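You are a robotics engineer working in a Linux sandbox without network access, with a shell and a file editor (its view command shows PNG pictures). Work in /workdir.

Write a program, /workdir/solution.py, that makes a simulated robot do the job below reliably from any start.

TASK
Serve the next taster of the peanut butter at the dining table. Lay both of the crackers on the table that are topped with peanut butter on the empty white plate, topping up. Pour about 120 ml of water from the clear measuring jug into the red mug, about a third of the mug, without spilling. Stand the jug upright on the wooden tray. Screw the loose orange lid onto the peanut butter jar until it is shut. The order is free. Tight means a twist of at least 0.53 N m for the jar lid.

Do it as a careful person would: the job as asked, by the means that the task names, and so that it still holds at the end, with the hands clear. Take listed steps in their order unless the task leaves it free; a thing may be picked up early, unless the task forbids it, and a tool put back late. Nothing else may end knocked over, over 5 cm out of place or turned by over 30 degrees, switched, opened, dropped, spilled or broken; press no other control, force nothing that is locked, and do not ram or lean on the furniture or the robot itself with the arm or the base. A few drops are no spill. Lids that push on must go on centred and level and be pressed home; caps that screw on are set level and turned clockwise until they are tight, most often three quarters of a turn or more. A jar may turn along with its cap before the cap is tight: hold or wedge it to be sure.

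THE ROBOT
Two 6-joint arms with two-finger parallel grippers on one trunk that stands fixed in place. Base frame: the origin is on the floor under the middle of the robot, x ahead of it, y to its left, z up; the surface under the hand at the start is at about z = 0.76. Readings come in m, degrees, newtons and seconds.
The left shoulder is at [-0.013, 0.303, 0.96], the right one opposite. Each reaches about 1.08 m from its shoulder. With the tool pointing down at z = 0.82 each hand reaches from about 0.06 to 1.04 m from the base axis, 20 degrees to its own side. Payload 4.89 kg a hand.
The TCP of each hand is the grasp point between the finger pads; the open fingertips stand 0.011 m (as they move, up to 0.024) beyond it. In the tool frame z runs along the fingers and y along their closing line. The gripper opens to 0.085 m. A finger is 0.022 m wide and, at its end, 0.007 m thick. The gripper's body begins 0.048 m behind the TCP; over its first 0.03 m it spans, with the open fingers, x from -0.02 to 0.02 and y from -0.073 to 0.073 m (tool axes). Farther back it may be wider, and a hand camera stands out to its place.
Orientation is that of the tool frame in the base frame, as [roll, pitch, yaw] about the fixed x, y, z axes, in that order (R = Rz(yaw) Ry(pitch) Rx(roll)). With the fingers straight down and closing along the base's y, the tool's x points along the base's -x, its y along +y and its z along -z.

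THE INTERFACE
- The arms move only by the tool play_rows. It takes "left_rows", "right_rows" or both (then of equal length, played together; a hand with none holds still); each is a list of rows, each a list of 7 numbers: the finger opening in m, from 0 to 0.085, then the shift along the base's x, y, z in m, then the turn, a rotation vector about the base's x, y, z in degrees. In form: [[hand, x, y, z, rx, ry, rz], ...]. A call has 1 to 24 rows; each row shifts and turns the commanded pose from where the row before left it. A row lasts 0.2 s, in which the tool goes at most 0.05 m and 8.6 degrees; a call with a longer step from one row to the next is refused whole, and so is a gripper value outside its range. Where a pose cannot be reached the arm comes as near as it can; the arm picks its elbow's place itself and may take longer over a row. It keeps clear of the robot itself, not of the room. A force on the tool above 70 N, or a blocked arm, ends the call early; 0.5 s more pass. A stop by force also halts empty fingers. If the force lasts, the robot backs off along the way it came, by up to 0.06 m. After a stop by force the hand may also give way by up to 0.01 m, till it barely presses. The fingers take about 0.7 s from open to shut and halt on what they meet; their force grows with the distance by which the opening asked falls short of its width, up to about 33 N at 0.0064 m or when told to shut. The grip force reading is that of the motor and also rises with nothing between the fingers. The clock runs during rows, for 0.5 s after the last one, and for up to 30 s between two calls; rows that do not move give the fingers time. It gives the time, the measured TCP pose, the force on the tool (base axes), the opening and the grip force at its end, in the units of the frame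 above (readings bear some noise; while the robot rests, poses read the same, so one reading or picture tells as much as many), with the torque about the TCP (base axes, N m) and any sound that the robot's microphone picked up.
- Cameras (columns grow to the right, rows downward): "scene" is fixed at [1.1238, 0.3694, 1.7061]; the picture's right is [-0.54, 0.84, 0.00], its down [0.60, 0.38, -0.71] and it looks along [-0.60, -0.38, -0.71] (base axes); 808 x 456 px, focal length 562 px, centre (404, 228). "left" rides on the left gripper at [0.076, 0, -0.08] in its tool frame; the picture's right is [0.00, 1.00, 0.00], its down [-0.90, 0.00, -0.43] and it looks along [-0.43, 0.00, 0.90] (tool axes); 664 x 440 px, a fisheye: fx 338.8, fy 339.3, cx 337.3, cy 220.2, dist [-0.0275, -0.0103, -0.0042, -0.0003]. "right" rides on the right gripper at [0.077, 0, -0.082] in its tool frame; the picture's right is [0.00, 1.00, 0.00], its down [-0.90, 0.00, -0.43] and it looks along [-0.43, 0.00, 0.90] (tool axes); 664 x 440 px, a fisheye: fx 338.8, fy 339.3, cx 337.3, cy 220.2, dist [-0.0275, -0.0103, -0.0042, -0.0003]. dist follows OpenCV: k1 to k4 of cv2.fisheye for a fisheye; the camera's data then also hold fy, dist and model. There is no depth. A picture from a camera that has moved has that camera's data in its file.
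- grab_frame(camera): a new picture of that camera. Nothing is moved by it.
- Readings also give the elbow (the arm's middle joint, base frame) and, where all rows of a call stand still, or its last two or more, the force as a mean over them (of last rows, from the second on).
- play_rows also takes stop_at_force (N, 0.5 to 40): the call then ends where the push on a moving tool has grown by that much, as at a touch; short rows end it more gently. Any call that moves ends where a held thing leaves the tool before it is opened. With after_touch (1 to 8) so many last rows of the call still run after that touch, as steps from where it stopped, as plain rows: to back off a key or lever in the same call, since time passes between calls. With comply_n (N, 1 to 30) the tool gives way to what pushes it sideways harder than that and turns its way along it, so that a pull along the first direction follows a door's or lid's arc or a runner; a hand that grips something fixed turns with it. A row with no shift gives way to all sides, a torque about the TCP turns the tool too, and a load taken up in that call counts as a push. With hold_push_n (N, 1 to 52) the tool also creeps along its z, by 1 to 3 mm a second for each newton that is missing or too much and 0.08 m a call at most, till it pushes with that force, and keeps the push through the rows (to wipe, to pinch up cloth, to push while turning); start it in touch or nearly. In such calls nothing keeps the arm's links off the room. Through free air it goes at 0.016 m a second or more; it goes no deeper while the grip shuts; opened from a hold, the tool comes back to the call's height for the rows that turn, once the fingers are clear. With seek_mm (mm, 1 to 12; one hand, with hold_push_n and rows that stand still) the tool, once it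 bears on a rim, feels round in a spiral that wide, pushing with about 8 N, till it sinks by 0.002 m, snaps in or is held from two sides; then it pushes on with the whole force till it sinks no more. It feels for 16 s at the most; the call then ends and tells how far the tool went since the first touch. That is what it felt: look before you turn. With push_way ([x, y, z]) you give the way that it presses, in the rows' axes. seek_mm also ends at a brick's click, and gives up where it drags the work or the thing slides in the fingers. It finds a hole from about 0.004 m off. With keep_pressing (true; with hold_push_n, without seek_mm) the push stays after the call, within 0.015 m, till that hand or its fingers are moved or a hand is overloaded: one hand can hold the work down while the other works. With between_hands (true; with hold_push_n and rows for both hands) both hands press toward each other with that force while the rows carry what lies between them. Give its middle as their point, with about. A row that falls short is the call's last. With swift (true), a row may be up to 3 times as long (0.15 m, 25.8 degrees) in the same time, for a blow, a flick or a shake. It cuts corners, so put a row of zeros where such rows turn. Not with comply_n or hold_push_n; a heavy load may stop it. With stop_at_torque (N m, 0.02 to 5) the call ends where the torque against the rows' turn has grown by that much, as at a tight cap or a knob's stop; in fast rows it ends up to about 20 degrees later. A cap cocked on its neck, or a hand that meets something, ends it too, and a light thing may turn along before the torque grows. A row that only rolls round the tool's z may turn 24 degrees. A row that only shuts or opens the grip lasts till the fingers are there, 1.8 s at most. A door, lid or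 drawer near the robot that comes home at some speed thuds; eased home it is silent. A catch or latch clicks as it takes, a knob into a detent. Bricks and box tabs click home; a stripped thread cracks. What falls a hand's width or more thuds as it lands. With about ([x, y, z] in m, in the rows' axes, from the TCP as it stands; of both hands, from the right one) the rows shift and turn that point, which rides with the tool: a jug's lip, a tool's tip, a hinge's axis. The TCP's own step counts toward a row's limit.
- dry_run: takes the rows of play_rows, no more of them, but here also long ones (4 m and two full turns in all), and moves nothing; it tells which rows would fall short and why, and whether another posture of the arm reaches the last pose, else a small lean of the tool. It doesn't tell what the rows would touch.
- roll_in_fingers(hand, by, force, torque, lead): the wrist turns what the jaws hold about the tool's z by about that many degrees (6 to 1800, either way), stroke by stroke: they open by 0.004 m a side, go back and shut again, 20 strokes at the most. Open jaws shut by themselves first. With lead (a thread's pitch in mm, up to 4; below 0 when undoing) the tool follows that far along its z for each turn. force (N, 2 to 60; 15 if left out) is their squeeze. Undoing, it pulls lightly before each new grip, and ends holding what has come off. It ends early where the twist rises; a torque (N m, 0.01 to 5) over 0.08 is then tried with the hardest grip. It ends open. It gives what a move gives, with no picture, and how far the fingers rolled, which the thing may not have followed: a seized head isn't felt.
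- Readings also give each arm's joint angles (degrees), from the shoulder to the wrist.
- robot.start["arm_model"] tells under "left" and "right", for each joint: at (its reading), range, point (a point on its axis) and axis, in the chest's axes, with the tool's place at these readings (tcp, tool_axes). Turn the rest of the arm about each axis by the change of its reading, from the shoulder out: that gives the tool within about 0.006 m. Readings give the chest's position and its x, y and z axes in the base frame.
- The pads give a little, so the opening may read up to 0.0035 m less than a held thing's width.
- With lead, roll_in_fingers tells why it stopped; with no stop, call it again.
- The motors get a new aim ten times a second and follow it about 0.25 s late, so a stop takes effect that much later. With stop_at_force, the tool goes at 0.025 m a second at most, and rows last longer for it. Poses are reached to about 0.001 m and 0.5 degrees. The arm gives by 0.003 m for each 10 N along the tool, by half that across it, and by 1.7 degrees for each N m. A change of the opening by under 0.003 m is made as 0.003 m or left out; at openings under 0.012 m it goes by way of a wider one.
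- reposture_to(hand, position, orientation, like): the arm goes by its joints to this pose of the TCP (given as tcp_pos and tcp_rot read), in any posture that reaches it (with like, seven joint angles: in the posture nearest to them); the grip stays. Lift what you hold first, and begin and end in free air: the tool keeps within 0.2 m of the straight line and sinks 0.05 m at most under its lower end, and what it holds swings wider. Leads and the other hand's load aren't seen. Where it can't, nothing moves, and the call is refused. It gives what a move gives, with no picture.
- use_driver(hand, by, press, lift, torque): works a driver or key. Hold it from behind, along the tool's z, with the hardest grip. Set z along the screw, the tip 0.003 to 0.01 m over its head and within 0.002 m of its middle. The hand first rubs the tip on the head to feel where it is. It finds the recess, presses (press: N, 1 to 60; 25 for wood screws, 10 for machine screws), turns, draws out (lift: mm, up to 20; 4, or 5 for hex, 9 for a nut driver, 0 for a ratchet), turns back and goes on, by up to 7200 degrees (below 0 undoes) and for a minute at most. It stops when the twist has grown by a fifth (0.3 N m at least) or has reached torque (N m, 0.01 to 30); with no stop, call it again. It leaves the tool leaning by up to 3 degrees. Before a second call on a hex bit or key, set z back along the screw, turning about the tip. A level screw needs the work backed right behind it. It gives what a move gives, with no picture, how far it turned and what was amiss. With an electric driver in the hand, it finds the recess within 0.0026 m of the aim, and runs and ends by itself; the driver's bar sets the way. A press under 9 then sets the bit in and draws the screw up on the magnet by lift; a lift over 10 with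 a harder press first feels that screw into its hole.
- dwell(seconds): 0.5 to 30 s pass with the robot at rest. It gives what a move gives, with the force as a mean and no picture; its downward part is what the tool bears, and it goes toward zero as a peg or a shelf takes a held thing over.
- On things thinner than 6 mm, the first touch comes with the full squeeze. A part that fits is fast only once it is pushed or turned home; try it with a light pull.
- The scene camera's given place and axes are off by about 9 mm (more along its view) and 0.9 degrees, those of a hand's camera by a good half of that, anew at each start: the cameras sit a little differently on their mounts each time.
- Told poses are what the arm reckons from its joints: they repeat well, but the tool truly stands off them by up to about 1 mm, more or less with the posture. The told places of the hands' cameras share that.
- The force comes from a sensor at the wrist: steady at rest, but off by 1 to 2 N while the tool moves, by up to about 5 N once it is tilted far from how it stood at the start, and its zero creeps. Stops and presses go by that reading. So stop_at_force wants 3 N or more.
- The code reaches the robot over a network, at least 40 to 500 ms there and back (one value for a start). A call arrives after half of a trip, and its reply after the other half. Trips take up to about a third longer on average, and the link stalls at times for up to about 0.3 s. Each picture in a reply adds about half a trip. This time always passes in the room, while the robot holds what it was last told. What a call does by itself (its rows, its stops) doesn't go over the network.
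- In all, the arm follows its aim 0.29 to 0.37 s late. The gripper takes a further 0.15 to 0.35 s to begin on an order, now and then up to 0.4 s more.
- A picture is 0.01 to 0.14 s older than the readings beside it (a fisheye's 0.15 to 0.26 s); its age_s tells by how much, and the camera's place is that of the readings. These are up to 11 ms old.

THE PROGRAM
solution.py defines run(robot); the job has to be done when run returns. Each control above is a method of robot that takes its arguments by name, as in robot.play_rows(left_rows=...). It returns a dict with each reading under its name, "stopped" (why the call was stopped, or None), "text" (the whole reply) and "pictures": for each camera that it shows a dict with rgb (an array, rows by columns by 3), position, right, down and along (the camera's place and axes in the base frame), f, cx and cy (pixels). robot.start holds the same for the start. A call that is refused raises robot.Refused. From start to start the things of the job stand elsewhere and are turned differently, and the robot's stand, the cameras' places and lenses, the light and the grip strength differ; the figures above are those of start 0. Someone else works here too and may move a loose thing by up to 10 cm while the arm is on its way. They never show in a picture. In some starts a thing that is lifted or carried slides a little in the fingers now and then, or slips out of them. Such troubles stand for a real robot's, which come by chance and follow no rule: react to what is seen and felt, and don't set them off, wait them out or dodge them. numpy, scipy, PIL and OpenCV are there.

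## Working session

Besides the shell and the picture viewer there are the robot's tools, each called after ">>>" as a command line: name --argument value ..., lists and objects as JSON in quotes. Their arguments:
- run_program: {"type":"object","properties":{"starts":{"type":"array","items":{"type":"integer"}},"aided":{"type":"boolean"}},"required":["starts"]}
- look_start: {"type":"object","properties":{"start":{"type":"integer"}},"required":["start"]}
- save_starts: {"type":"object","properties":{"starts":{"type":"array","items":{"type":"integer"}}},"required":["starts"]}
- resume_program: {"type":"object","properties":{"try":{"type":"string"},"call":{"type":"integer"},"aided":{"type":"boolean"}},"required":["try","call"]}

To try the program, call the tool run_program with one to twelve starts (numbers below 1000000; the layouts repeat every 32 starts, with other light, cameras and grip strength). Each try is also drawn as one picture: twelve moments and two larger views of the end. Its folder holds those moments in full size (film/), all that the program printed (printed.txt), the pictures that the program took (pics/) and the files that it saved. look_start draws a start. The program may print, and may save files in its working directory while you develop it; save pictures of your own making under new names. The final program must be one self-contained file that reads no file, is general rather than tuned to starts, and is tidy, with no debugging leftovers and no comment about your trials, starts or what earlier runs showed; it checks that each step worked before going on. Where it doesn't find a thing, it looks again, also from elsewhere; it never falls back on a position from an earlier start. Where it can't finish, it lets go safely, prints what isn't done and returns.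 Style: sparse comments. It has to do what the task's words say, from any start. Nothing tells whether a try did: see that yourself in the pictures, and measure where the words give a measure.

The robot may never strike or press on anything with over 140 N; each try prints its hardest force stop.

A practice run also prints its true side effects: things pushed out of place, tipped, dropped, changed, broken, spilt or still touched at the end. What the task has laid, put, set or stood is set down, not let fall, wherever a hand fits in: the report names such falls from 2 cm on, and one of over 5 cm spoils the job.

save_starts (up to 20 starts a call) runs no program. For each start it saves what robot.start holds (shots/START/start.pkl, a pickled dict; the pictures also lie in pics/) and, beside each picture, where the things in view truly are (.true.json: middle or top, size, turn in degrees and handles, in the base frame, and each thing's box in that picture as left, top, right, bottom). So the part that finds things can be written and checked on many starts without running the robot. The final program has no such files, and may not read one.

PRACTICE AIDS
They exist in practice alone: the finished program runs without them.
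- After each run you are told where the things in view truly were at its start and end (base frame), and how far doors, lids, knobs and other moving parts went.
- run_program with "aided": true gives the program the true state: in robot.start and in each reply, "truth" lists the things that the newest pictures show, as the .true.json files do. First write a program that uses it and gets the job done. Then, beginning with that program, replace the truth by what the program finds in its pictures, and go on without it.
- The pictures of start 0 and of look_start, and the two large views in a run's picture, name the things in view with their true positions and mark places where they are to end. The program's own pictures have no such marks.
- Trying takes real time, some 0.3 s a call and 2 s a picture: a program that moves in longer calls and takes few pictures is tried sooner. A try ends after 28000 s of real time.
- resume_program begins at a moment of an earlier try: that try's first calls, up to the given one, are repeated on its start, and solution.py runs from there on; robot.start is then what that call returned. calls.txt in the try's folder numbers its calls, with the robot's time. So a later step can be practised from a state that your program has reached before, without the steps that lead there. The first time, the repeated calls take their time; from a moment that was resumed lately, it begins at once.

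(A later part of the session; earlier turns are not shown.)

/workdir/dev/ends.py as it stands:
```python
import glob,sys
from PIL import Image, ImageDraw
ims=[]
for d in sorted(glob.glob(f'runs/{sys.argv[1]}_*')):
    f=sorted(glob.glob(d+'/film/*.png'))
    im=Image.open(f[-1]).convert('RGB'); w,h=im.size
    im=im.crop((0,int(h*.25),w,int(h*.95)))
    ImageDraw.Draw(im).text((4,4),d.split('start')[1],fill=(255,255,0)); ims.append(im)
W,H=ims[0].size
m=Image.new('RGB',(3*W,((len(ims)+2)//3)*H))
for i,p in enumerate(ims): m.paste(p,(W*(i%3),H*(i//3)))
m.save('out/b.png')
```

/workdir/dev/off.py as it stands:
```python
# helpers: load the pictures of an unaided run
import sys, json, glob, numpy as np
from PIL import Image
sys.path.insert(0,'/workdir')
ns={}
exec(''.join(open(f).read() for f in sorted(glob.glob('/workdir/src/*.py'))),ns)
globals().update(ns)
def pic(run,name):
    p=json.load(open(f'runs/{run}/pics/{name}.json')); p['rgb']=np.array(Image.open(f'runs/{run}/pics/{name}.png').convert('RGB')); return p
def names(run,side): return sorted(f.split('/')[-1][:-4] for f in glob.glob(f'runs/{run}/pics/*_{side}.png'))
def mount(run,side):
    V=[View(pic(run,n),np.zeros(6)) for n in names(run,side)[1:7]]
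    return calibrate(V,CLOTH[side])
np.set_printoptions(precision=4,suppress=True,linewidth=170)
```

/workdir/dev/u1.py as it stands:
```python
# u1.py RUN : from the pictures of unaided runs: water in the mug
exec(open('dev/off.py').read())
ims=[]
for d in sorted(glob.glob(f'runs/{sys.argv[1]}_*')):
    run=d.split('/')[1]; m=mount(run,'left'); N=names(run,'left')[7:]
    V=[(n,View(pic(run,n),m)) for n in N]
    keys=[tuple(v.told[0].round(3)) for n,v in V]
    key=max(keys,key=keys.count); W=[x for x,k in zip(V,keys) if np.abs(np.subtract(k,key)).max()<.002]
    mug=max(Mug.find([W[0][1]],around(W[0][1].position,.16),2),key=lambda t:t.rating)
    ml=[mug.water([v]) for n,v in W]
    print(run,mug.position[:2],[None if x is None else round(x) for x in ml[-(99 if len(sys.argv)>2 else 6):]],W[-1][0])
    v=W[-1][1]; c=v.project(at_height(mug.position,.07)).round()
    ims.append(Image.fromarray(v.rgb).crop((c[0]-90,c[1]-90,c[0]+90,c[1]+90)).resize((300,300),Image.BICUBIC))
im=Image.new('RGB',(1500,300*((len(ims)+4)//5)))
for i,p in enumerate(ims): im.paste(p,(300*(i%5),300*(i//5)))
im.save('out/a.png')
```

>>> run_program --starts '[139277,140590,141903,143216,144529,145842,147155,148468,149781,151094,152407,153720]'

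```text
start 139277: the program ran to its end; ended at 660 s after 369 calls; force stops 0; side effects: none; picture: runs/052_start139277/film.png
truly, at the start (base frame, m): topped cracker middle [0.611, -0.434, 0.762], turned 47.0 degrees; snack plate middle [0.62, -0.08, 0.77], turned 180.0 degrees; topped cracker middle [0.493, -0.27, 0.762], turned 168.0 degrees; measuring jug middle [0.387, -0.126, 0.832], turned -160.0 degrees; mug middle [0.336, 0.118, 0.807], turned 29.0 degrees; wooden tray middle [0.44, 0.43, 0.791], turned 91.0 degrees; peanut butter jar middle [0.571, -0.534, 0.808], turned 66.0 degrees; mini pumpkin middle [0.39, -0.728, 0.957], turned -160.0 degrees; pine cone middle [0.629, -0.709, 0.943], turned -160.0 degrees; pepper shaker cap middle [0.603, -0.682, 0.864], turned 180.0 degrees; frozen button middle [0.443, -0.674, 0.837], slid to -0.0 (shut 0.0, open 0.002); painted pumpkin middle [0.592, -0.818, 0.983], turned 180.0 degrees; silk flower bunch middle [0.374, -0.855, 1.049], turned 180.0 degrees; salt shaker cap middle [0.663, -0.682, 0.864], turned 180.0 degrees; vinegar cruet cap middle [0.604, -0.742, 0.864], turned 180.0 degrees; reheat button middle [0.443, -0.674, 0.813], slid to -0.0 (shut 0.0, open 0.002)
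truly, at the end (base frame, m): topped cracker middle [0.617, -0.113, 0.768], turned -4.0 degrees; snack plate middle [0.62, -0.08, 0.77], turned 180.0 degrees; topped cracker middle [0.621, -0.044, 0.768], turned -92.0 degrees; measuring jug middle [0.429, 0.424, 0.841], turned 16.0 degrees; mug middle [0.336, 0.118, 0.807], turned 29.0 degrees; wooden tray middle [0.44, 0.43, 0.791], turned 91.0 degrees; peanut butter jar middle [0.571, -0.536, 0.808], turned 62.0 degrees; brew button middle [0.82, -0.662, 1.02], slid to -0.0 (shut 0.0, open 0.002); jar lid middle [0.571, -0.536, 0.85], turned -178.0 degrees; pine cone middle [0.629, -0.709, 0.943], turned -160.0 degrees; pepper shaker cap middle [0.603, -0.682, 0.864], turned 180.0 degrees; salt shaker cap middle [0.663, -0.682, 0.864], turned 180.0 degrees; coffee maker lid middle [0.842, -0.797, 1.103], turned to -0.0 degrees (shut 0.0, open 100.0)
truly, parts that move: frozen button slides from 0 (shut) to 2 (open) mm: -0 at the start, -0 to -0 on the way, -0 at the end; reheat button slides from 0 (shut) to 2 (open) mm: -0 at the start, -0 to -0 on the way, -0 at the end; brew button slides from 0 (shut) to 2 (open) mm: -0 at the start, -0 to -0 on the way, -0 at the end; stop button slides from 0 (shut) to 2 (open) mm: -0 at the start, -0 to -0 on the way, -0 at the end; coffee maker lid turns from 0 (shut) to 100 (open) degrees: -0 at the start, -0 to -0 on the way, -0 at the end; browning dial turns from 0 (shut) to 250 (open) degrees: 100 at the start, 100 to 100 on the way, 100 at the end; cancel button slides from 0 (shut) to 2 (open) mm: -0 at the start, -0 to -0 on the way, -0 at the end

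start 140590: the program ran to its end; ended at 600 s after 325 calls; force stops 0; side effects: none; picture: runs/052_start140590/film.png
truly, at the start (base frame, m): topped cracker middle [0.648, -0.373, 0.762], turned -130.0 degrees; snack plate middle [0.77, 0.07, 0.77], turned -180.0 degrees; topped cracker middle [0.658, -0.293, 0.762], turned 1.0 degrees; measuring jug middle [0.447, -0.183, 0.832], turned -89.0 degrees; mug middle [0.404, 0.191, 0.807], turned -95.0 degrees; wooden tray middle [0.491, 0.477, 0.791], turned -112.0 degrees; peanut butter jar middle [0.823, -0.307, 0.808], turned -61.0 degrees; mini pumpkin middle [0.54, -0.578, 0.957], turned -160.0 degrees; silk flower bunch middle [0.524, -0.705, 1.049], turned 180.0 degrees; frozen button middle [0.593, -0.524, 0.837], slid to -0.0 (shut 0.0, open 0.002); vase middle [0.53, -0.699, 0.976], turned 180.0 degrees; browning dial middle [0.521, -0.506, 0.809], turned to 100.0 degrees (shut 0.0, open 250.0); pine cone middle [0.779, -0.559, 0.943], turned -160.0 degrees; reheat button middle [0.593, -0.524, 0.813], slid to -0.0 (shut 0.0, open 0.002); toaster lever middle [0.542, -0.627, 0.865], slid to -0.0 (shut 0.0, open 0.06); pepper shaker cap middle [0.753, -0.532, 0.864], turned -180.0 degrees
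truly, at the end (base frame, m): topped cracker middle [0.785, 0.035, 0.768], turned 22.0 degrees; snack plate middle [0.77, 0.07, 0.77], turned 180.0 degrees; topped cracker middle [0.757, 0.1, 0.768], turned 25.0 degrees; measuring jug middle [0.495, 0.481, 0.841], turned -132.0 degrees; mug middle [0.405, 0.191, 0.807], turned -95.0 degrees; wooden tray middle [0.491, 0.477, 0.791], turned -112.0 degrees; peanut butter jar middle [0.824, -0.309, 0.808], turned -63.0 degrees; mini pumpkin middle [0.54, -0.578, 0.957], turned -160.0 degrees; silk flower bunch middle [0.524, -0.705, 1.049], turned 180.0 degrees; pine cone middle [0.779, -0.559, 0.943], turned -160.0 degrees; painted pumpkin middle [0.742, -0.668, 0.983], turned 180.0 degrees; vase middle [0.53, -0.699, 0.976], turned 180.0 degrees; pepper shaker cap middle [0.753, -0.532, 0.864], turned -180.0 degrees; frozen button middle [0.593, -0.524, 0.837], slid to -0.0 (shut 0.0, open 0.002); grinder lid middle [0.726, -0.676, 0.91], turned 180.0 degrees; vinegar cruet cap middle [0.755, -0.592, 0.864], turned 180.0 degrees
truly, parts that move: frozen button slides from 0 (shut) to 2 (open) mm: -0 at the start, -0 to -0 on the way, -0 at the end; browning dial turns from 0 (shut) to 250 (open) degrees: 100 at the start, 100 to 100 on the way, 100 at the end; reheat button slides from 0 (shut) to 2 (open) mm: -0 at the start, -0 to -0 on the way, -0 at the end; toaster lever slides from 0 (shut) to 60 (open) mm: -0 at the start, -0 to -0 on the way, -0 at the end; brew button slides from 0 (shut) to 2 (open) mm: -0 at the start, -0 to -0 on the way, -0 at the end; coffee maker lid turns from 0 (shut) to 100 (open) degrees: -0 at the start, -0 to -0 on the way, -0 at the end; cancel button slides from 0 (shut)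 to 2 (open) mm: -0 at the start, -0 to -0 on the way, -0 at the end

start 141903: the program ran to its end; ended at 814 s after 387 calls; force stops 0; side effects: none; picture: runs/052_start141903/film.png
truly, at the start (base frame, m): topped cracker middle [0.534, -0.359, 0.762], turned 90.0 degrees; snack plate middle [0.62, -0.08, 0.77], turned 180.0 degrees; topped cracker middle [0.505, -0.224, 0.762], turned 93.0 degrees; measuring jug middle [0.38, -0.212, 0.832], turned 94.0 degrees; mug middle [0.437, 0.096, 0.807], turned -121.0 degrees; wooden tray middle [0.407, 0.444, 0.791], turned -170.0 degrees; peanut butter jar middle [0.8, -0.322, 0.808], turned -38.0 degrees; peanut butter dollop middle [0.534, -0.358, 0.769]; pine cone middle [0.629, -0.709, 0.943], turned -160.0 degrees; jar lid middle [0.598, -0.256, 0.77], turned 180.0 degrees; pepper shaker cap middle [0.603, -0.682, 0.864], turned 180.0 degrees; mug middle [0.685, 0.255, 0.807], turned 150.0 degrees; peanut butter dollop middle [0.505, -0.225, 0.768]; tasting card middle [0.67, -0.318, 0.76], its own corners [[0.766, -0.272, 0.76], [0.597, -0.24, 0.76], [0.574, -0.364, 0.76], [0.743, -0.396, 0.76]], 100% lying open; mini pumpkin middle [0.39, -0.728, 0.957], turned -160.0 degrees; salt shaker cap middle [0.663, -0.682, 0.864], turned 180.0 degrees
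truly, at the end (base frame, m): topped cracker middle [0.61, -0.112, 0.768], turned 73.0 degrees; snack plate middle [0.62, -0.08, 0.77], turned 180.0 degrees; topped cracker middle [0.63, -0.045, 0.768], turned 163.0 degrees; measuring jug middle [0.358, 0.427, 0.841], turned 45.0 degrees; mug middle [0.437, 0.096, 0.807], turned -121.0 degrees; wooden tray middle [0.407, 0.444, 0.791], turned -170.0 degrees; peanut butter jar middle [0.8, -0.323, 0.808], turned -42.0 degrees; brew button middle [0.82, -0.662, 1.02], slid to -0.0 (shut 0.0, open 0.002); pine cone middle [0.629, -0.709, 0.943], turned -160.0 degrees; jar lid middle [0.8, -0.323, 0.85], turned -80.0 degrees; pepper shaker cap middle [0.603, -0.682, 0.864], turned 180.0 degrees; salt shaker cap middle [0.663, -0.682, 0.864], turned 180.0 degrees; coffee maker lid middle [0.842, -0.797, 1.103], turned to -0.0 degrees (shut 0.0, open 100.0)
truly, parts that move: frozen button slides from 0 (shut) to 2 (open) mm: -0 at the start, -0 to -0 on the way, -0 at the end; stop button slides from 0 (shut) to 2 (open) mm: -0 at the start, -0 to -0 on the way, -0 at the end; strong button slides from 0 (shut) to 2 (open) mm: -0 at the start, -0 to -0 on the way, -0 at the end; brew button slides from 0 (shut) to 2 (open) mm: -0 at the start, -0 to -0 on the way, -0 at the end; coffee maker lid turns from 0 (shut) to 100 (open) degrees: -0 at the start, -0 to -0 on the way, -0 at the end; browning dial turns from 0 (shut) to 250 (open) degrees: 100 at the start, 100 to 100 on the way, 100 at the end; cancel button slides from 0 (shut) to 2 (open) mm: -0 at the start, -0 to -0 on the way, -0 at the end; reheat button slides from 0 (shut) to 2 (open) mm: -0 at the start, -0 to -0 on the way, -0 at the end
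Trouble: the cracker slipped out of the right hand

start 143216: the program ran to its end; ended at 636 s after 383 calls; force stops 0; side effects: none; picture: runs/052_start143216/film.png
truly, at the start (base frame, m): topped cracker middle [0.585, -0.533, 0.762], turned -57.0 degrees; snack plate middle [0.62, -0.13, 0.77], turned -180.0 degrees; topped cracker middle [0.511, -0.302, 0.762], turned -5.0 degrees; measuring jug middle [0.351, -0.31, 0.832], turned 49.0 degrees; mug middle [0.437, -0.013, 0.807], turned -6.0 degrees; wooden tray middle [0.395, 0.381, 0.791], turned 96.0 degrees; peanut butter jar middle [0.752, -0.403, 0.808], turned 99.0 degrees; mini pumpkin middle [0.39, -0.778, 0.957], turned -160.0 degrees; pine cone middle [0.629, -0.759, 0.943], turned -160.0 degrees; pepper shaker cap middle [0.603, -0.732, 0.864], turned -180.0 degrees; silk flower bunch middle [0.374, -0.905, 1.049], turned 180.0 degrees; brew button middle [0.82, -0.712, 1.02], slid to -0.0 (shut 0.0, open 0.002); salt shaker cap middle [0.663, -0.732, 0.864], turned -180.0 degrees; painted pumpkin middle [0.592, -0.868, 0.983], turned 180.0 degrees; mug middle [0.685, 0.205, 0.807], turned 150.0 degrees; teaspoon middle [0.705, 0.035, 0.767], turned -85.0 degrees
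truly, at the end (base frame, m): topped cracker middle [0.616, -0.163, 0.768], turned -98.0 degrees; snack plate middle [0.62, -0.13, 0.77], turned 180.0 degrees; topped cracker middle [0.624, -0.093, 0.768], turned 84.0 degrees; measuring jug middle [0.39, 0.373, 0.841], turned 37.0 degrees; mug middle [0.437, -0.013, 0.807], turned -6.0 degrees; wooden tray middle [0.395, 0.381, 0.791], turned 96.0 degrees; peanut butter jar middle [0.754, -0.402, 0.808], turned 83.0 degrees; jar lid middle [0.755, -0.402, 0.85], turned 177.0 degrees; brew button middle [0.82, -0.712, 1.02], slid to -0.0 (shut 0.0, open 0.002); pine cone middle [0.629, -0.759, 0.943], turned -160.0 degrees; tasting card middle [0.67, -0.367, 0.76], its own corners [[0.766, -0.321, 0.76], [0.597, -0.29, 0.76], [0.574, -0.414, 0.76], [0.743, -0.445, 0.76]], 100% lying open
truly, parts that move: brew button slides from 0 (shut) to 2 (open) mm: -0 at the start, -0 to -0 on the way, -0 at the end; reheat button slides from 0 (shut) to 2 (open) mm: -0 at the start, -0 to -0 on the way, -0 at the end; stop button slides from 0 (shut) to 2 (open) mm: -0 at the start, -0 to -0 on the way, -0 at the end; strong button slides from 0 (shut) to 2 (open) mm: -0 at the start, -0 to -0 on the way, -0 at the end; browning dial turns from 0 (shut) to 250 (open) degrees: 100 at the start, 100 to 100 on the way, 100 at the end; frozen button slides from 0 (shut) to 2 (open) mm: -0 at the start, -0 to -0 on the way, -0 at the end; cancel button slides from 0 (shut) to 2 (open) mm: -0 at the start, -0 to -0 on the way, -0 at the end

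start 144529: the program ran to its end; ended at 604 s after 322 calls; force stops 0; side effects: snack plate tipped; water jug tipped; spread cracker on the floor; dollop on the floor; spilled 266 ml or g; snack plate was pushed out of place; picture: runs/052_start144529/film.png
truly, at the start (base frame, m): topped cracker middle [0.593, -0.442, 0.762], turned -4.0 degrees; snack plate middle [0.62, -0.03, 0.77], turned -180.0 degrees; topped cracker middle [0.513, -0.339, 0.762], turned -147.0 degrees; measuring jug middle [0.274, -0.085, 0.832], turned 19.0 degrees; mug middle [0.33, 0.179, 0.807], turned 117.0 degrees; wooden tray middle [0.376, 0.484, 0.791], turned 90.0 degrees; peanut butter jar middle [0.703, -0.453, 0.808], turned -162.0 degrees; pine cone middle [0.629, -0.659, 0.943], turned -160.0 degrees; pepper shaker cap middle [0.603, -0.632, 0.864], turned -180.0 degrees; mini pumpkin middle [0.39, -0.678, 0.957], turned -160.0 degrees; peanut butter dollop middle [0.594, -0.442, 0.769]; brew button middle [0.82, -0.612, 1.02], slid to -0.0 (shut 0.0, open 0.002); peanut butter dollop middle [0.514, -0.339, 0.768]; salt shaker cap middle [0.663, -0.632, 0.864], turned -180.0 degrees; frozen button middle [0.443, -0.624, 0.837], slid to -0.0 (shut 0.0, open 0.002); stop button middle [0.847, -0.61, 1.002], slid to -0.0 (shut 0.0, open 0.002)
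truly, at the end (base frame, m): topped cracker middle [0.564, -0.591, 0.762], turned 39.0 degrees; snack plate middle [0.883, -0.345, 0.77], turned -96.0 degrees; measuring jug middle [0.243, -0.157, 0.808], turned -15.0 degrees; mug middle [0.327, 0.015, 0.807], turned 58.0 degrees; wooden tray middle [0.479, -0.255, 0.791], turned -21.0 degrees; peanut butter jar middle [0.713, -0.474, 0.808], turned 175.0 degrees; pine cone middle [0.629, -0.66, 0.943], turned -160.0 degrees; pepper shaker cap middle [0.603, -0.633, 0.864], turned -180.0 degrees; salt shaker cap middle [0.663, -0.632, 0.864], turned -180.0 degrees; coffee maker lid middle [0.842, -0.746, 1.103], turned to -0.0 degrees (shut 0.0, open 100.0); painted pumpkin middle [0.592, -0.768, 0.983], turned 180.0 degrees; mini pumpkin middle [0.39, -0.678, 0.957], turned -160.0 degrees; vinegar cruet cap middle [0.605, -0.693, 0.864], turned -180.0 degrees; oil cruet cap middle [0.665, -0.693, 0.864], turned -180.0 degrees; tasting card middle [0.672, -0.4, 0.76], its own corners [[0.739, -0.317, 0.76], [0.573, -0.36, 0.76], [0.605, -0.482, 0.76], [0.771, -0.439, 0.76]], 100% lying open; pepper shaker middle [0.603, -0.633, 0.826], turned -180.0 degrees
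truly, parts that move: brew button slides from 0 (shut) to 2 (open) mm: -0 at the start, -0 to -0 on the way, -0 at the end; frozen button slides from 0 (shut) to 2 (open) mm: -0 at the start, -0 to -0 on the way, -0 at the end; stop button slides from 0 (shut) to 2 (open) mm: -0 at the start, -0 to -0 on the way, -0 at the end; strong button slides from 0 (shut) to 2 (open) mm: -0 at the start, -0 to -0 on the way, -0 at the end; coffee maker lid turns from 0 (shut) to 100 (open) degrees: -0 at the start, -0 to -0 on the way, -0 at the end
Trouble: the right fingers met something
Trouble: the jar slid down in the fingers
Trouble: the right fingers met something
Trouble: the right fingers met something
Trouble: the right fingers met something
Trouble: the right fingers met something
Trouble: the right fingers met something
Trouble: the jar slid down in the fingers
Trouble: the right fingers met something
Trouble: the right fingers met something
Trouble: the right fingers met something
Trouble: the right fingers met something
Not done: screwing the lid on (the right fingers met something)
Trouble: the right arm has no clear way to [0.83 0.12 0.96]
Trouble: the right arm has no clear way to [0.83 0.12 0.96]
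Trouble: the right arm has no clear way to [0.83 0.12 0.96]
Trouble: the right arm has no clear way to [0.83 0.12 0.96]
Trouble: the right arm has no clear way to [0.83 0.12 0.96]
Trouble: the right arm has no clear way to [0.83 0.12 0.96]
Trouble: the right arm has no clear way to [0.83 0.12 0.96]
Trouble: the right arm has no clear way to [0.83 0.12 0.96]
Trouble: the right arm cannot reach [ 0.57 -0.06  1.36]
Trouble: the right arm has no clear way to [0.83 0.12 0.96]
Trouble: the right arm cannot reach [ 0.57 -0.06  1.36]
Trouble: the right arm has no clear way to [0.83 0.12 0.96]
Trouble: the right arm cannot reach [ 0.57 -0.06  1.36]
Trouble: the right arm has no clear way to [0.83 0.12 0.96]
Trouble: the right arm cannot reach [ 0.57 -0.06  1.36]
Trouble: the right arm has no clear way to [0.83 0.12 0.96]
Trouble: the right arm cannot reach [ 0.57 -0.06  1.36]
Not done: laying the crackers on the plate (the right arm has no clear way to [0.83 0.12 0.96])

start 145842: the program ran to its end; ended at 643 s after 351 calls; force stops 0; side effects: none; picture: runs/052_start145842/film.png
truly, at the start (base frame, m): topped cracker middle [0.521, -0.488, 0.762], turned 165.0 degrees; snack plate middle [0.67, -0.08, 0.77], turned -180.0 degrees; topped cracker middle [0.524, -0.175, 0.762], turned -82.0 degrees; measuring jug middle [0.377, -0.162, 0.832], turned 104.0 degrees; mug middle [0.311, 0.069, 0.807], turned 98.0 degrees; wooden tray middle [0.412, 0.356, 0.791], turned -15.0 degrees; peanut butter jar middle [0.719, -0.436, 0.808], turned 48.0 degrees; mini pumpkin middle [0.44, -0.728, 0.957], turned -160.0 degrees; pine cone middle [0.679, -0.709, 0.943], turned -160.0 degrees; silk flower bunch middle [0.424, -0.855, 1.049], turned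 180.0 degrees; frozen button middle [0.493, -0.674, 0.837], slid to -0.0 (shut 0.0, open 0.002); peanut butter dollop middle [0.524, -0.174, 0.768]; pepper shaker cap middle [0.653, -0.682, 0.864], turned -180.0 degrees; reheat button middle [0.493, -0.674, 0.813], slid to -0.0 (shut 0.0, open 0.002); peanut butter dollop middle [0.52, -0.488, 0.769]; painted pumpkin middle [0.642, -0.818, 0.983], turned 180.0 degrees
truly, at the end (base frame, m): topped cracker middle [0.658, -0.113, 0.768], turned -112.0 degrees; snack plate middle [0.67, -0.08, 0.77], turned -180.0 degrees; topped cracker middle [0.683, -0.048, 0.768], turned -20.0 degrees; measuring jug middle [0.404, 0.352, 0.841], turned 15.0 degrees; mug middle [0.311, 0.069, 0.807], turned 98.0 degrees; wooden tray middle [0.412, 0.356, 0.791], turned -15.0 degrees; peanut butter jar middle [0.723, -0.434, 0.808], turned 47.0 degrees; jar lid middle [0.723, -0.434, 0.85], turned -143.0 degrees; pine cone middle [0.679, -0.709, 0.943], turned -160.0 degrees; pepper shaker cap middle [0.653, -0.682, 0.864], turned -180.0 degrees; salt shaker cap middle [0.713, -0.682, 0.864], turned -180.0 degrees; mini pumpkin middle [0.44, -0.728, 0.957], turned -160.0 degrees
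truly, parts that move: frozen button slides from 0 (shut) to 2 (open) mm: -0 at the start, -0 to -0 on the way, -0 at the end; reheat button slides from 0 (shut) to 2 (open) mm: -0 at the start, -0 to -0 on the way, -0 at the end; browning dial turns from 0 (shut) to 250 (open) degrees: 100 at the start, 100 to 100 on the way, 100 at the end; brew button slides from 0 (shut) to 2 (open) mm: -0 at the start, -0 to -0 on the way, -0 at the end; stop button slides from 0 (shut) to 2 (open) mm: -0 at the start, -0 to -0 on the way, -0 at the end; cancel button slides from 0 (shut) to 2 (open) mm: -0 at the start, -0 to -0 on the way, -0 at the end

start 147155: the program ran to its end; ended at 726 s after 371 calls; force stops 0; side effects: none; picture: runs/052_start147155/film.png
truly, at the start (base frame, m): topped cracker middle [0.499, -0.366, 0.762], turned -85.0 degrees; snack plate middle [0.62, -0.08, 0.77], turned 180.0 degrees; topped cracker middle [0.55, -0.447, 0.762], turned 106.0 degrees; measuring jug middle [0.272, -0.19, 0.832], turned 2.0 degrees; mug middle [0.313, 0.018, 0.807], turned 168.0 degrees; wooden tray middle [0.411, 0.424, 0.791], turned 110.0 degrees; peanut butter jar middle [0.782, -0.312, 0.808], turned 10.0 degrees; peanut butter dollop middle [0.499, -0.367, 0.769]; mini pumpkin middle [0.39, -0.728, 0.957], turned -160.0 degrees; peanut butter dollop middle [0.55, -0.448, 0.768]; teaspoon middle [0.705, 0.085, 0.767], turned -85.0 degrees; pine cone middle [0.629, -0.709, 0.943], turned -160.0 degrees; mug middle [0.685, 0.255, 0.807], turned 150.0 degrees; frozen button middle [0.443, -0.674, 0.837], slid to -0.0 (shut 0.0, open 0.002)
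truly, at the end (base frame, m): topped cracker middle [0.628, -0.046, 0.768], turned -100.0 degrees; snack plate middle [0.62, -0.08, 0.77], turned 180.0 degrees; topped cracker middle [0.612, -0.114, 0.768], turned 75.0 degrees; measuring jug middle [0.416, 0.429, 0.841], turned -119.0 degrees; mug middle [0.313, 0.018, 0.807], turned 168.0 degrees; wooden tray middle [0.411, 0.424, 0.791], turned 110.0 degrees; peanut butter jar middle [0.784, -0.313, 0.808], turned 7.0 degrees; brew button middle [0.82, -0.662, 1.02], slid to -0.0 (shut 0.0, open 0.002); pine cone middle [0.629, -0.709, 0.943], turned -160.0 degrees; jar lid middle [0.784, -0.313, 0.85], turned -121.0 degrees; pepper shaker cap middle [0.603, -0.682, 0.864], turned 180.0 degrees; salt shaker cap middle [0.663, -0.682, 0.864], turned 180.0 degrees; coffee maker lid middle [0.842, -0.797, 1.103], turned to -0.0 degrees (shut 0.0, open 100.0)
truly, parts that move: frozen button slides from 0 (shut) to 2 (open) mm: -0 at the start, -0 to -0 on the way, -0 at the end; brew button slides from 0 (shut) to 2 (open) mm: -0 at the start, -0 to -0 on the way, -0 at the end; stop button slides from 0 (shut) to 2 (open) mm: -0 at the start, -0 to -0 on the way, -0 at the end; strong button slides from 0 (shut) to 2 (open) mm: -0 at the start, -0 to -0 on the way, -0 at the end; coffee maker lid turns from 0 (shut) to 100 (open) degrees: -0 at the start, -0 to -0 on the way, -0 at the end; browning dial turns from 0 (shut) to 250 (open) degrees: 100 at the start, 100 to 100 on the way, 100 at the end; toaster lever slides from 0 (shut) to 60 (open) mm: -0 at the start, -0 to -0 on the way, -0 at the end

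start 148468: the program ran to its end; ended at 766 s after 432 calls; force stops 0; side effects: none; picture: runs/052_start148468/film.png
truly, at the start (base frame, m): topped cracker middle [0.621, -0.497, 0.762], turned 18.0 degrees; snack plate middle [0.67, -0.08, 0.77], turned -180.0 degrees; topped cracker middle [0.538, -0.43, 0.762], turned 63.0 degrees; measuring jug middle [0.39, -0.29, 0.832], turned 84.0 degrees; mug middle [0.311, -0.008, 0.807], turned 143.0 degrees; wooden tray middle [0.41, 0.339, 0.791], turned 127.0 degrees; peanut butter jar middle [0.751, -0.46, 0.808], turned 32.0 degrees; mini pumpkin middle [0.44, -0.728, 0.957], turned -160.0 degrees; frozen button middle [0.493, -0.674, 0.837], slid to -0.0 (shut 0.0, open 0.002); pine cone middle [0.679, -0.709, 0.943], turned -160.0 degrees; silk flower bunch middle [0.424, -0.855, 1.049], turned 180.0 degrees; pepper shaker cap middle [0.653, -0.682, 0.864], turned -180.0 degrees; peanut butter dollop middle [0.537, -0.431, 0.768]; reheat button middle [0.493, -0.674, 0.813], slid to -0.0 (shut 0.0, open 0.002); browning dial middle [0.421, -0.656, 0.809], turned to 100.0 degrees (shut 0.0, open 250.0); peanut butter dollop middle [0.622, -0.497, 0.769]
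truly, at the end (base frame, m): topped cracker middle [0.666, -0.111, 0.768], turned -8.0 degrees; snack plate middle [0.67, -0.08, 0.77], turned 180.0 degrees; topped cracker middle [0.674, -0.044, 0.768], turned 173.0 degrees; measuring jug middle [0.402, 0.336, 0.841], turned 13.0 degrees; mug middle [0.311, -0.008, 0.807], turned 143.0 degrees; wooden tray middle [0.41, 0.339, 0.791], turned 127.0 degrees; peanut butter jar middle [0.752, -0.46, 0.808], turned 27.0 degrees; jar lid middle [0.752, -0.46, 0.85], turned -121.0 degrees; pine cone middle [0.679, -0.709, 0.943], turned -160.0 degrees; pepper shaker cap middle [0.653, -0.682, 0.864], turned -180.0 degrees; salt shaker cap middle [0.713, -0.682, 0.864], turned -180.0 degrees; mini pumpkin middle [0.44, -0.728, 0.957], turned -160.0 degrees
truly, parts that move: frozen button slides from 0 (shut) to 2 (open) mm: -0 at the start, -0 to -0 on the way, -0 at the end; reheat button slides from 0 (shut) to 2 (open) mm: -0 at the start, -0 to -0 on the way, -0 at the end; browning dial turns from 0 (shut) to 250 (open) degrees: 100 at the start, 100 to 100 on the way, 100 at the end; brew button slides from 0 (shut) to 2 (open) mm: -0 at the start, -0 to -0 on the way, -0 at the end; stop button slides from 0 (shut) to 2 (open) mm: -0 at the start, -0 to -0 on the way, -0 at the end; cancel button slides from 0 (shut) to 2 (open) mm: -0 at the start, -0 to -0 on the way, -0 at the end
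Trouble: the cracker slipped out of the right hand
Trouble: the cracker slipped out of the right hand
Trouble: the jar slid down in the fingers

start 149781: the program ran to its end; ended at 718 s after 374 calls; force stops 0; side effects: none; picture: runs/052_start149781/film.png
truly, at the start (base frame, m): topped cracker middle [0.602, -0.422, 0.762], turned -123.0 degrees; snack plate middle [0.62, -0.03, 0.77], turned -180.0 degrees; topped cracker middle [0.485, -0.367, 0.762], turned 7.0 degrees; measuring jug middle [0.312, -0.063, 0.832], turned 89.0 degrees; mug middle [0.299, 0.155, 0.807], turned -65.0 degrees; wooden tray middle [0.361, 0.476, 0.791], turned -104.0 degrees; peanut butter jar middle [0.817, -0.366, 0.808], turned 49.0 degrees; mug middle [0.685, 0.305, 0.807], turned 150.0 degrees; teaspoon middle [0.705, 0.135, 0.767], turned -85.0 degrees; teaspoon middle [0.762, 0.14, 0.767], turned -92.0 degrees; peanut butter dollop middle [0.484, -0.367, 0.768]; slice of bread middle [0.908, 0.166, 0.773]; jar lid middle [0.599, -0.206, 0.77], turned -180.0 degrees; bread plate middle [0.908, 0.165, 0.77], turned 180.0 degrees; peanut butter dollop middle [0.601, -0.423, 0.769]
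truly, at the end (base frame, m): topped cracker middle [0.63, -0.078, 0.771], turned -78.0 degrees; snack plate middle [0.62, -0.03, 0.77], turned -180.0 degrees; topped cracker middle [0.614, -0.011, 0.768], turned 83.0 degrees; measuring jug middle [0.35, 0.476, 0.841], turned 19.0 degrees; mug middle [0.299, 0.155, 0.807], turned -65.0 degrees; wooden tray middle [0.361, 0.476, 0.791], turned -104.0 degrees; peanut butter jar middle [0.817, -0.366, 0.808], turned 45.0 degrees; pine cone middle [0.629, -0.659, 0.943], turned -160.0 degrees; pepper shaker cap middle [0.603, -0.632, 0.864], turned -180.0 degrees; salt shaker cap middle [0.663, -0.632, 0.864], turned -180.0 degrees; jar lid middle [0.817, -0.366, 0.85], turned -121.0 degrees; coffee maker lid middle [0.842, -0.746, 1.103], turned to -0.0 degrees (shut 0.0, open 100.0); painted pumpkin middle [0.592, -0.768, 0.983], turned 180.0 degrees; mini pumpkin middle [0.39, -0.678, 0.957], turned -160.0 degrees; vinegar cruet cap middle [0.605, -0.692, 0.864], turned 180.0 degrees; oil cruet cap middle [0.665, -0.692, 0.864], turned 180.0 degrees
truly, parts that move: coffee maker lid turns from 0 (shut) to 100 (open) degrees: -0 at the start, -0 to -0 on the way, -0 at the end; brew button slides from 0 (shut) to 2 (open) mm: -0 at the start, -0 to -0 on the way, -0 at the end; frozen button slides from 0 (shut) to 2 (open) mm: -0 at the start, -0 to -0 on the way, -0 at the end; stop button slides from 0 (shut) to 2 (open) mm: -0 at the start, -0 to -0 on the way, -0 at the end; strong button slides from 0 (shut) to 2 (open) mm: -0 at the start, -0 to -0 on the way, -0 at the end; reheat button slides from 0 (shut) to 2 (open) mm: -0 at the start, -0 to -0 on the way, -0 at the end; browning dial turns from 0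 (shut) to 250 (open) degrees: 100 at the start, 100 to 100 on the way, 100 at the end; cancel button slides from 0 (shut) to 2 (open) mm: -0 at the start, -0 to -0 on the way, -0 at the end
Trouble: the cracker slipped out of the right hand

start 151094: the program ran to its end; ended at 641 s after 359 calls; force stops 0; side effects: none; picture: runs/052_start151094/film.png
truly, at the start (base frame, m): topped cracker middle [0.603, -0.487, 0.762], turned -73.0 degrees; snack plate middle [0.62, -0.03, 0.77], turned -180.0 degrees; topped cracker middle [0.494, -0.411, 0.762], turned 169.0 degrees; measuring jug middle [0.357, -0.119, 0.832], turned 56.0 degrees; mug middle [0.312, 0.055, 0.807], turned 179.0 degrees; wooden tray middle [0.385, 0.437, 0.791], turned -177.0 degrees; peanut butter jar middle [0.786, -0.335, 0.808], turned 37.0 degrees; peanut butter dollop middle [0.495, -0.412, 0.768]; teaspoon middle [0.705, 0.135, 0.767], turned -85.0 degrees; pine cone middle [0.629, -0.659, 0.943], turned -160.0 degrees; mini pumpkin middle [0.39, -0.678, 0.957], turned -160.0 degrees; pepper shaker cap middle [0.603, -0.632, 0.864], turned -180.0 degrees; peanut butter dollop middle [0.603, -0.488, 0.769]; frozen button middle [0.443, -0.624, 0.837], slid to -0.0 (shut 0.0, open 0.002); mug middle [0.685, 0.305, 0.807], turned 150.0 degrees; teaspoon middle [0.762, 0.14, 0.767], turned -92.0 degrees
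truly, at the end (base frame, m): topped cracker middle [0.618, -0.064, 0.768], turned -93.0 degrees; snack plate middle [0.62, -0.03, 0.77], turned -180.0 degrees; topped cracker middle [0.621, 0.006, 0.768], turned -92.0 degrees; measuring jug middle [0.378, 0.43, 0.841], turned 29.0 degrees; mug middle [0.312, 0.055, 0.807], turned 179.0 degrees; wooden tray middle [0.385, 0.437, 0.791], turned -177.0 degrees; peanut butter jar middle [0.786, -0.336, 0.808], turned 32.0 degrees; pine cone middle [0.629, -0.659, 0.943], turned -160.0 degrees; jar lid middle [0.786, -0.336, 0.85], turned -149.0 degrees; pepper shaker cap middle [0.603, -0.632, 0.864], turned -180.0 degrees; salt shaker cap middle [0.663, -0.632, 0.864], turned -180.0 degrees; coffee maker lid middle [0.842, -0.746, 1.103], turned to -0.0 degrees (shut 0.0, open 100.0); painted pumpkin middle [0.592, -0.768, 0.983], turned 180.0 degrees; mini pumpkin middle [0.39, -0.678, 0.957], turned -160.0 degrees; vinegar cruet cap middle [0.605, -0.692, 0.864], turned 180.0 degrees; oil cruet cap middle [0.665, -0.692, 0.864], turned 180.0 degrees
truly, parts that move: frozen button slides from 0 (shut) to 2 (open) mm: -0 at the start, -0 to -0 on the way, -0 at the end; reheat button slides from 0 (shut) to 2 (open) mm: -0 at the start, -0 to -0 on the way, -0 at the end; coffee maker lid turns from 0 (shut) to 100 (open) degrees: -0 at the start, -0 to -0 on the way, -0 at the end; brew button slides from 0 (shut) to 2 (open) mm: -0 at the start, -0 to -0 on the way, -0 at the end; stop button slides from 0 (shut) to 2 (open) mm: -0 at the start, -0 to -0 on the way, -0 at the end; browning dial turns from 0 (shut) to 250 (open) degrees: 100 at the start, 100 to 100 on the way, 100 at the end; cancel button slides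 from 0 (shut) to 2 (open) mm: -0 at the start, -0 to -0 on the way, -0 at the end

start 152407: the program ran to its end; ended at 679 s after 394 calls; force stops 0; side effects: none; picture: runs/052_start152407/film.png
truly, at the start (base frame, m): topped cracker middle [0.541, -0.35, 0.762], turned 15.0 degrees; snack plate middle [0.62, -0.03, 0.77], turned -180.0 degrees; topped cracker middle [0.515, -0.229, 0.762], turned -172.0 degrees; measuring jug middle [0.356, -0.274, 0.832], turned 98.0 degrees; mug middle [0.365, 0.15, 0.807], turned -172.0 degrees; wooden tray middle [0.413, 0.411, 0.791], turned 81.0 degrees; peanut butter jar middle [0.684, -0.519, 0.808], turned 25.0 degrees; mini pumpkin middle [0.39, -0.678, 0.957], turned -160.0 degrees; pine cone middle [0.629, -0.659, 0.943], turned -160.0 degrees; peanut butter dollop middle [0.542, -0.35, 0.769]; pepper shaker cap middle [0.603, -0.632, 0.864], turned -180.0 degrees; frozen button middle [0.443, -0.624, 0.837], slid to -0.0 (shut 0.0, open 0.002); reheat button middle [0.443, -0.624, 0.813], slid to -0.0 (shut 0.0, open 0.002); salt shaker cap middle [0.663, -0.632, 0.864], turned -180.0 degrees; peanut butter dollop middle [0.516, -0.229, 0.768]; browning dial middle [0.371, -0.606, 0.809], turned to 100.0 degrees (shut 0.0, open 250.0)
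truly, at the end (base frame, m): topped cracker middle [0.612, -0.062, 0.768], turned 73.0 degrees; snack plate middle [0.62, -0.03, 0.77], turned 180.0 degrees; topped cracker middle [0.629, 0.003, 0.768], turned -104.0 degrees; measuring jug middle [0.406, 0.404, 0.841], turned 29.0 degrees; mug middle [0.365, 0.15, 0.807], turned -172.0 degrees; wooden tray middle [0.413, 0.411, 0.791], turned 81.0 degrees; peanut butter jar middle [0.685, -0.523, 0.808], turned 6.0 degrees; pine cone middle [0.629, -0.659, 0.943], turned -160.0 degrees; jar lid middle [0.685, -0.523, 0.85], turned -10.0 degrees; pepper shaker cap middle [0.603, -0.632, 0.864], turned -180.0 degrees; salt shaker cap middle [0.663, -0.632, 0.864], turned -180.0 degrees; coffee maker lid middle [0.842, -0.746, 1.103], turned to -0.0 degrees (shut 0.0, open 100.0); painted pumpkin middle [0.592, -0.768, 0.983], turned 180.0 degrees; mini pumpkin middle [0.39, -0.678, 0.957], turned -160.0 degrees; vinegar cruet cap middle [0.605, -0.692, 0.864], turned 180.0 degrees; oil cruet cap middle [0.665, -0.692, 0.864], turned 180.0 degrees
truly, parts that move: frozen button slides from 0 (shut) to 2 (open) mm: -0 at the start, -0 to -0 on the way, -0 at the end; reheat button slides from 0 (shut) to 2 (open) mm: -0 at the start, -0 to -0 on the way, -0 at the end; browning dial turns from 0 (shut) to 250 (open) degrees: 100 at the start, 100 to 100 on the way, 100 at the end; brew button slides from 0 (shut) to 2 (open) mm: -0 at the start, -0 to -0 on the way, -0 at the end; coffee maker lid turns from 0 (shut) to 100 (open) degrees: -0 at the start, -0 to -0 on the way, -0 at the end; strong button slides from 0 (shut) to 2 (open) mm: -0 at the start, -0 to -0 on the way, -0 at the end; cancel button slides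 from 0 (shut) to 2 (open) mm: -0 at the start, -0 to -0 on the way, -0 at the end; stop button slides from 0 (shut) to 2 (open) mm: -0 at the start, -0 to -0 on the way, -0 at the end

start 153720: the program ran to its end; ended at 714 s after 347 calls; force stops 0; side effects: none; picture: runs/052_start153720/film.png
truly, at the start (base frame, m): topped cracker middle [0.606, -0.484, 0.762], turned 90.0 degrees; snack plate middle [0.62, -0.13, 0.77], turned -180.0 degrees; topped cracker middle [0.495, -0.527, 0.762], turned 127.0 degrees; measuring jug middle [0.299, -0.372, 0.832], turned -43.0 degrees; mug middle [0.367, 0.053, 0.807], turned -177.0 degrees; wooden tray middle [0.304, 0.34, 0.791], turned -93.0 degrees; peanut butter jar middle [0.801, -0.183, 0.808], turned 22.0 degrees; peanut butter dollop middle [0.495, -0.528, 0.768]; mini pumpkin middle [0.39, -0.778, 0.957], turned -160.0 degrees; peanut butter dollop middle [0.606, -0.483, 0.769]; frozen button middle [0.443, -0.724, 0.837], slid to -0.0 (shut 0.0, open 0.002); jar lid middle [0.599, -0.306, 0.77], turned -180.0 degrees; browning dial middle [0.371, -0.706, 0.809], turned to 100.0 degrees (shut 0.0, open 250.0); reheat button middle [0.443, -0.724, 0.813], slid to -0.0 (shut 0.0, open 0.002); pine cone middle [0.629, -0.759, 0.943], turned -160.0 degrees; pepper shaker cap middle [0.603, -0.732, 0.864], turned -180.0 degrees
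truly, at the end (base frame, m): topped cracker middle [0.632, -0.097, 0.768], turned 163.0 degrees; snack plate middle [0.62, -0.13, 0.77], turned -180.0 degrees; topped cracker middle [0.609, -0.16, 0.768], turned -110.0 degrees; measuring jug middle [0.306, 0.347, 0.841], turned -105.0 degrees; mug middle [0.367, 0.053, 0.807], turned -176.0 degrees; wooden tray middle [0.304, 0.34, 0.791], turned -93.0 degrees; peanut butter jar middle [0.802, -0.184, 0.808], turned 19.0 degrees; brew button middle [0.82, -0.712, 1.02], slid to -0.0 (shut 0.0, open 0.002); pine cone middle [0.629, -0.759, 0.943], turned -160.0 degrees; tasting card middle [0.671, -0.368, 0.76], its own corners [[0.767, -0.322, 0.76], [0.598, -0.29, 0.76], [0.575, -0.414, 0.76], [0.744, -0.446, 0.76]], 100% lying open
truly, parts that move: frozen button slides from 0 (shut) to 2 (open) mm: -0 at the start, -0 to -0 on the way, -0 at the end; browning dial turns from 0 (shut) to 250 (open) degrees: 100 at the start, 100 to 100 on the way, 100 at the end; reheat button slides from 0 (shut) to 2 (open) mm: -0 at the start, -0 to -0 on the way, -0 at the end; brew button slides from 0 (shut) to 2 (open) mm: -0 at the start, -0 to -0 on the way, -0 at the end; stop button slides from 0 (shut) to 2 (open) mm: -0 at the start, -0 to -0 on the way, -0 at the end; cancel button slides from 0 (shut) to 2 (open) mm: -0 at the start, -0 to -0 on the way, -0 at the end
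```

```bash
cd /workdir; cmp solution.py out/solution_052.py && echo same; python3 dev/ends.py 052
```

```text
same
```

View /workdir/runs/052_start144529/film.png

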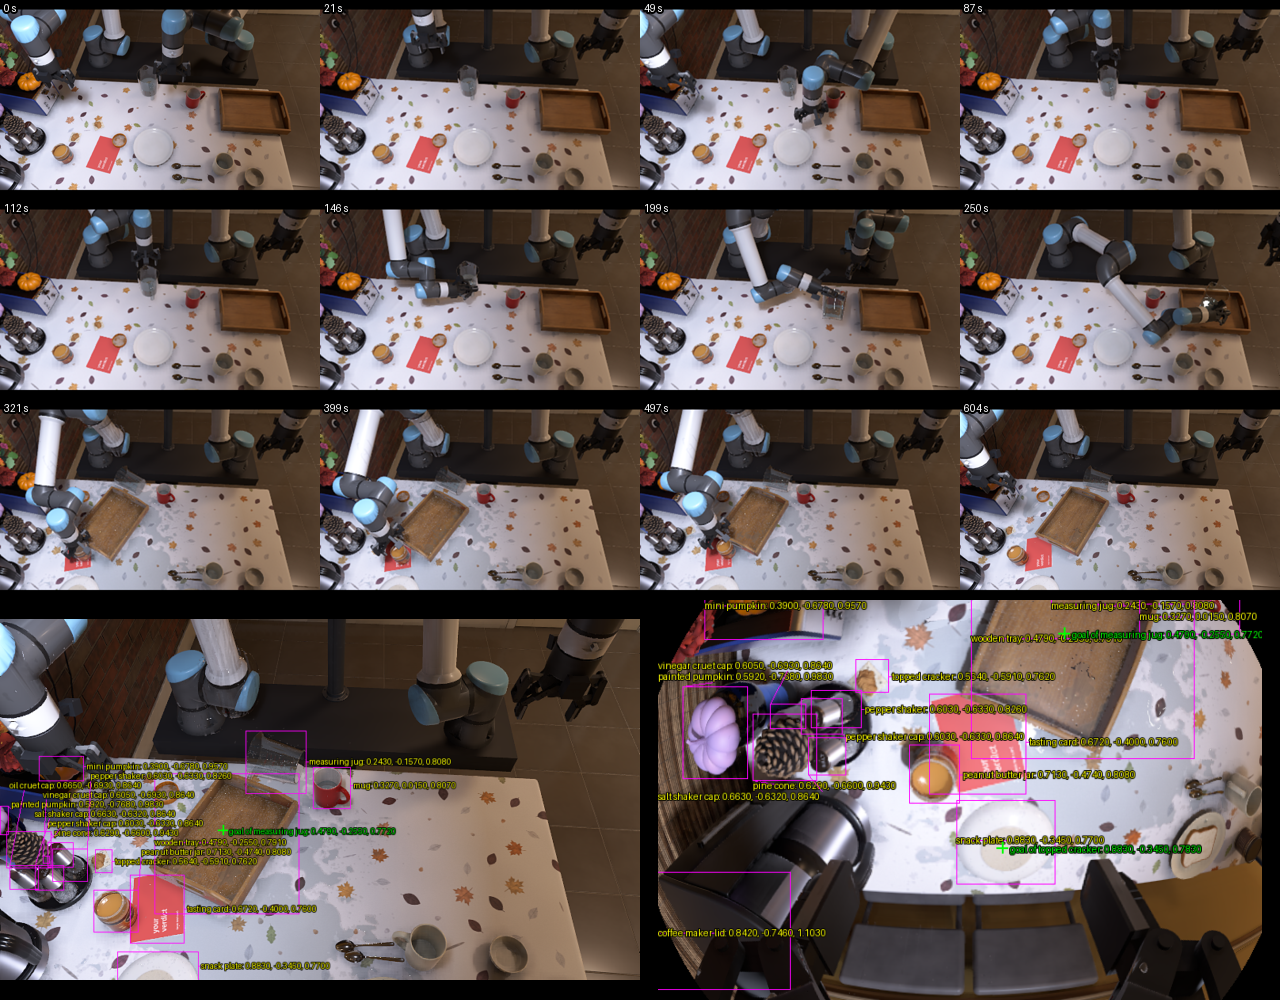

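```bash
cd /workdir && timeout 30 python3 -u dev/u1.py 052 | cut -c1-90
```

```text
052_start139277 [0.3209 0.11  ] [103, 112, 115, 118, 123, 120] 177_left
052_start140590 [0.4063 0.21  ] [100, 109, 114, 114, 120, 116] 140_left
052_start141903 [0.4464 0.1128] [100, 106, 110, 115, 126, 123] 164_left
052_start143216 [ 0.4182 -0.0109] [113, 114, 116, 117, 125, 121] 172_left
052_start144529 [0.3378 0.1635] [107, 107, 114, 117, 121, 116] 158_left
052_start145842 [0.3137 0.0512] [93, 100, 107, 112, 120, 119] 169_left
052_start147155 [0.3311 0.015 ] [107, 114, 114, 117, 125, 123] 175_left
052_start148468 [ 0.3234 -0.0196] [103, 109, 116, 114, 120, 114] 157_left
052_start149781 [0.2904 0.1724] [93, 103, 107, 110, 118, 115] 165_left
052_start151094 [0.3298 0.0545] [99, 100, 106, 115, 122, 117] 165_left
052_start152407 [0.3816 0.1524] [96, 104, 107, 109, 122, 116] 166_left
052_start153720 [0.3848 0.0549] [115, 114, 114, 118, 123, 118] 166_left
```

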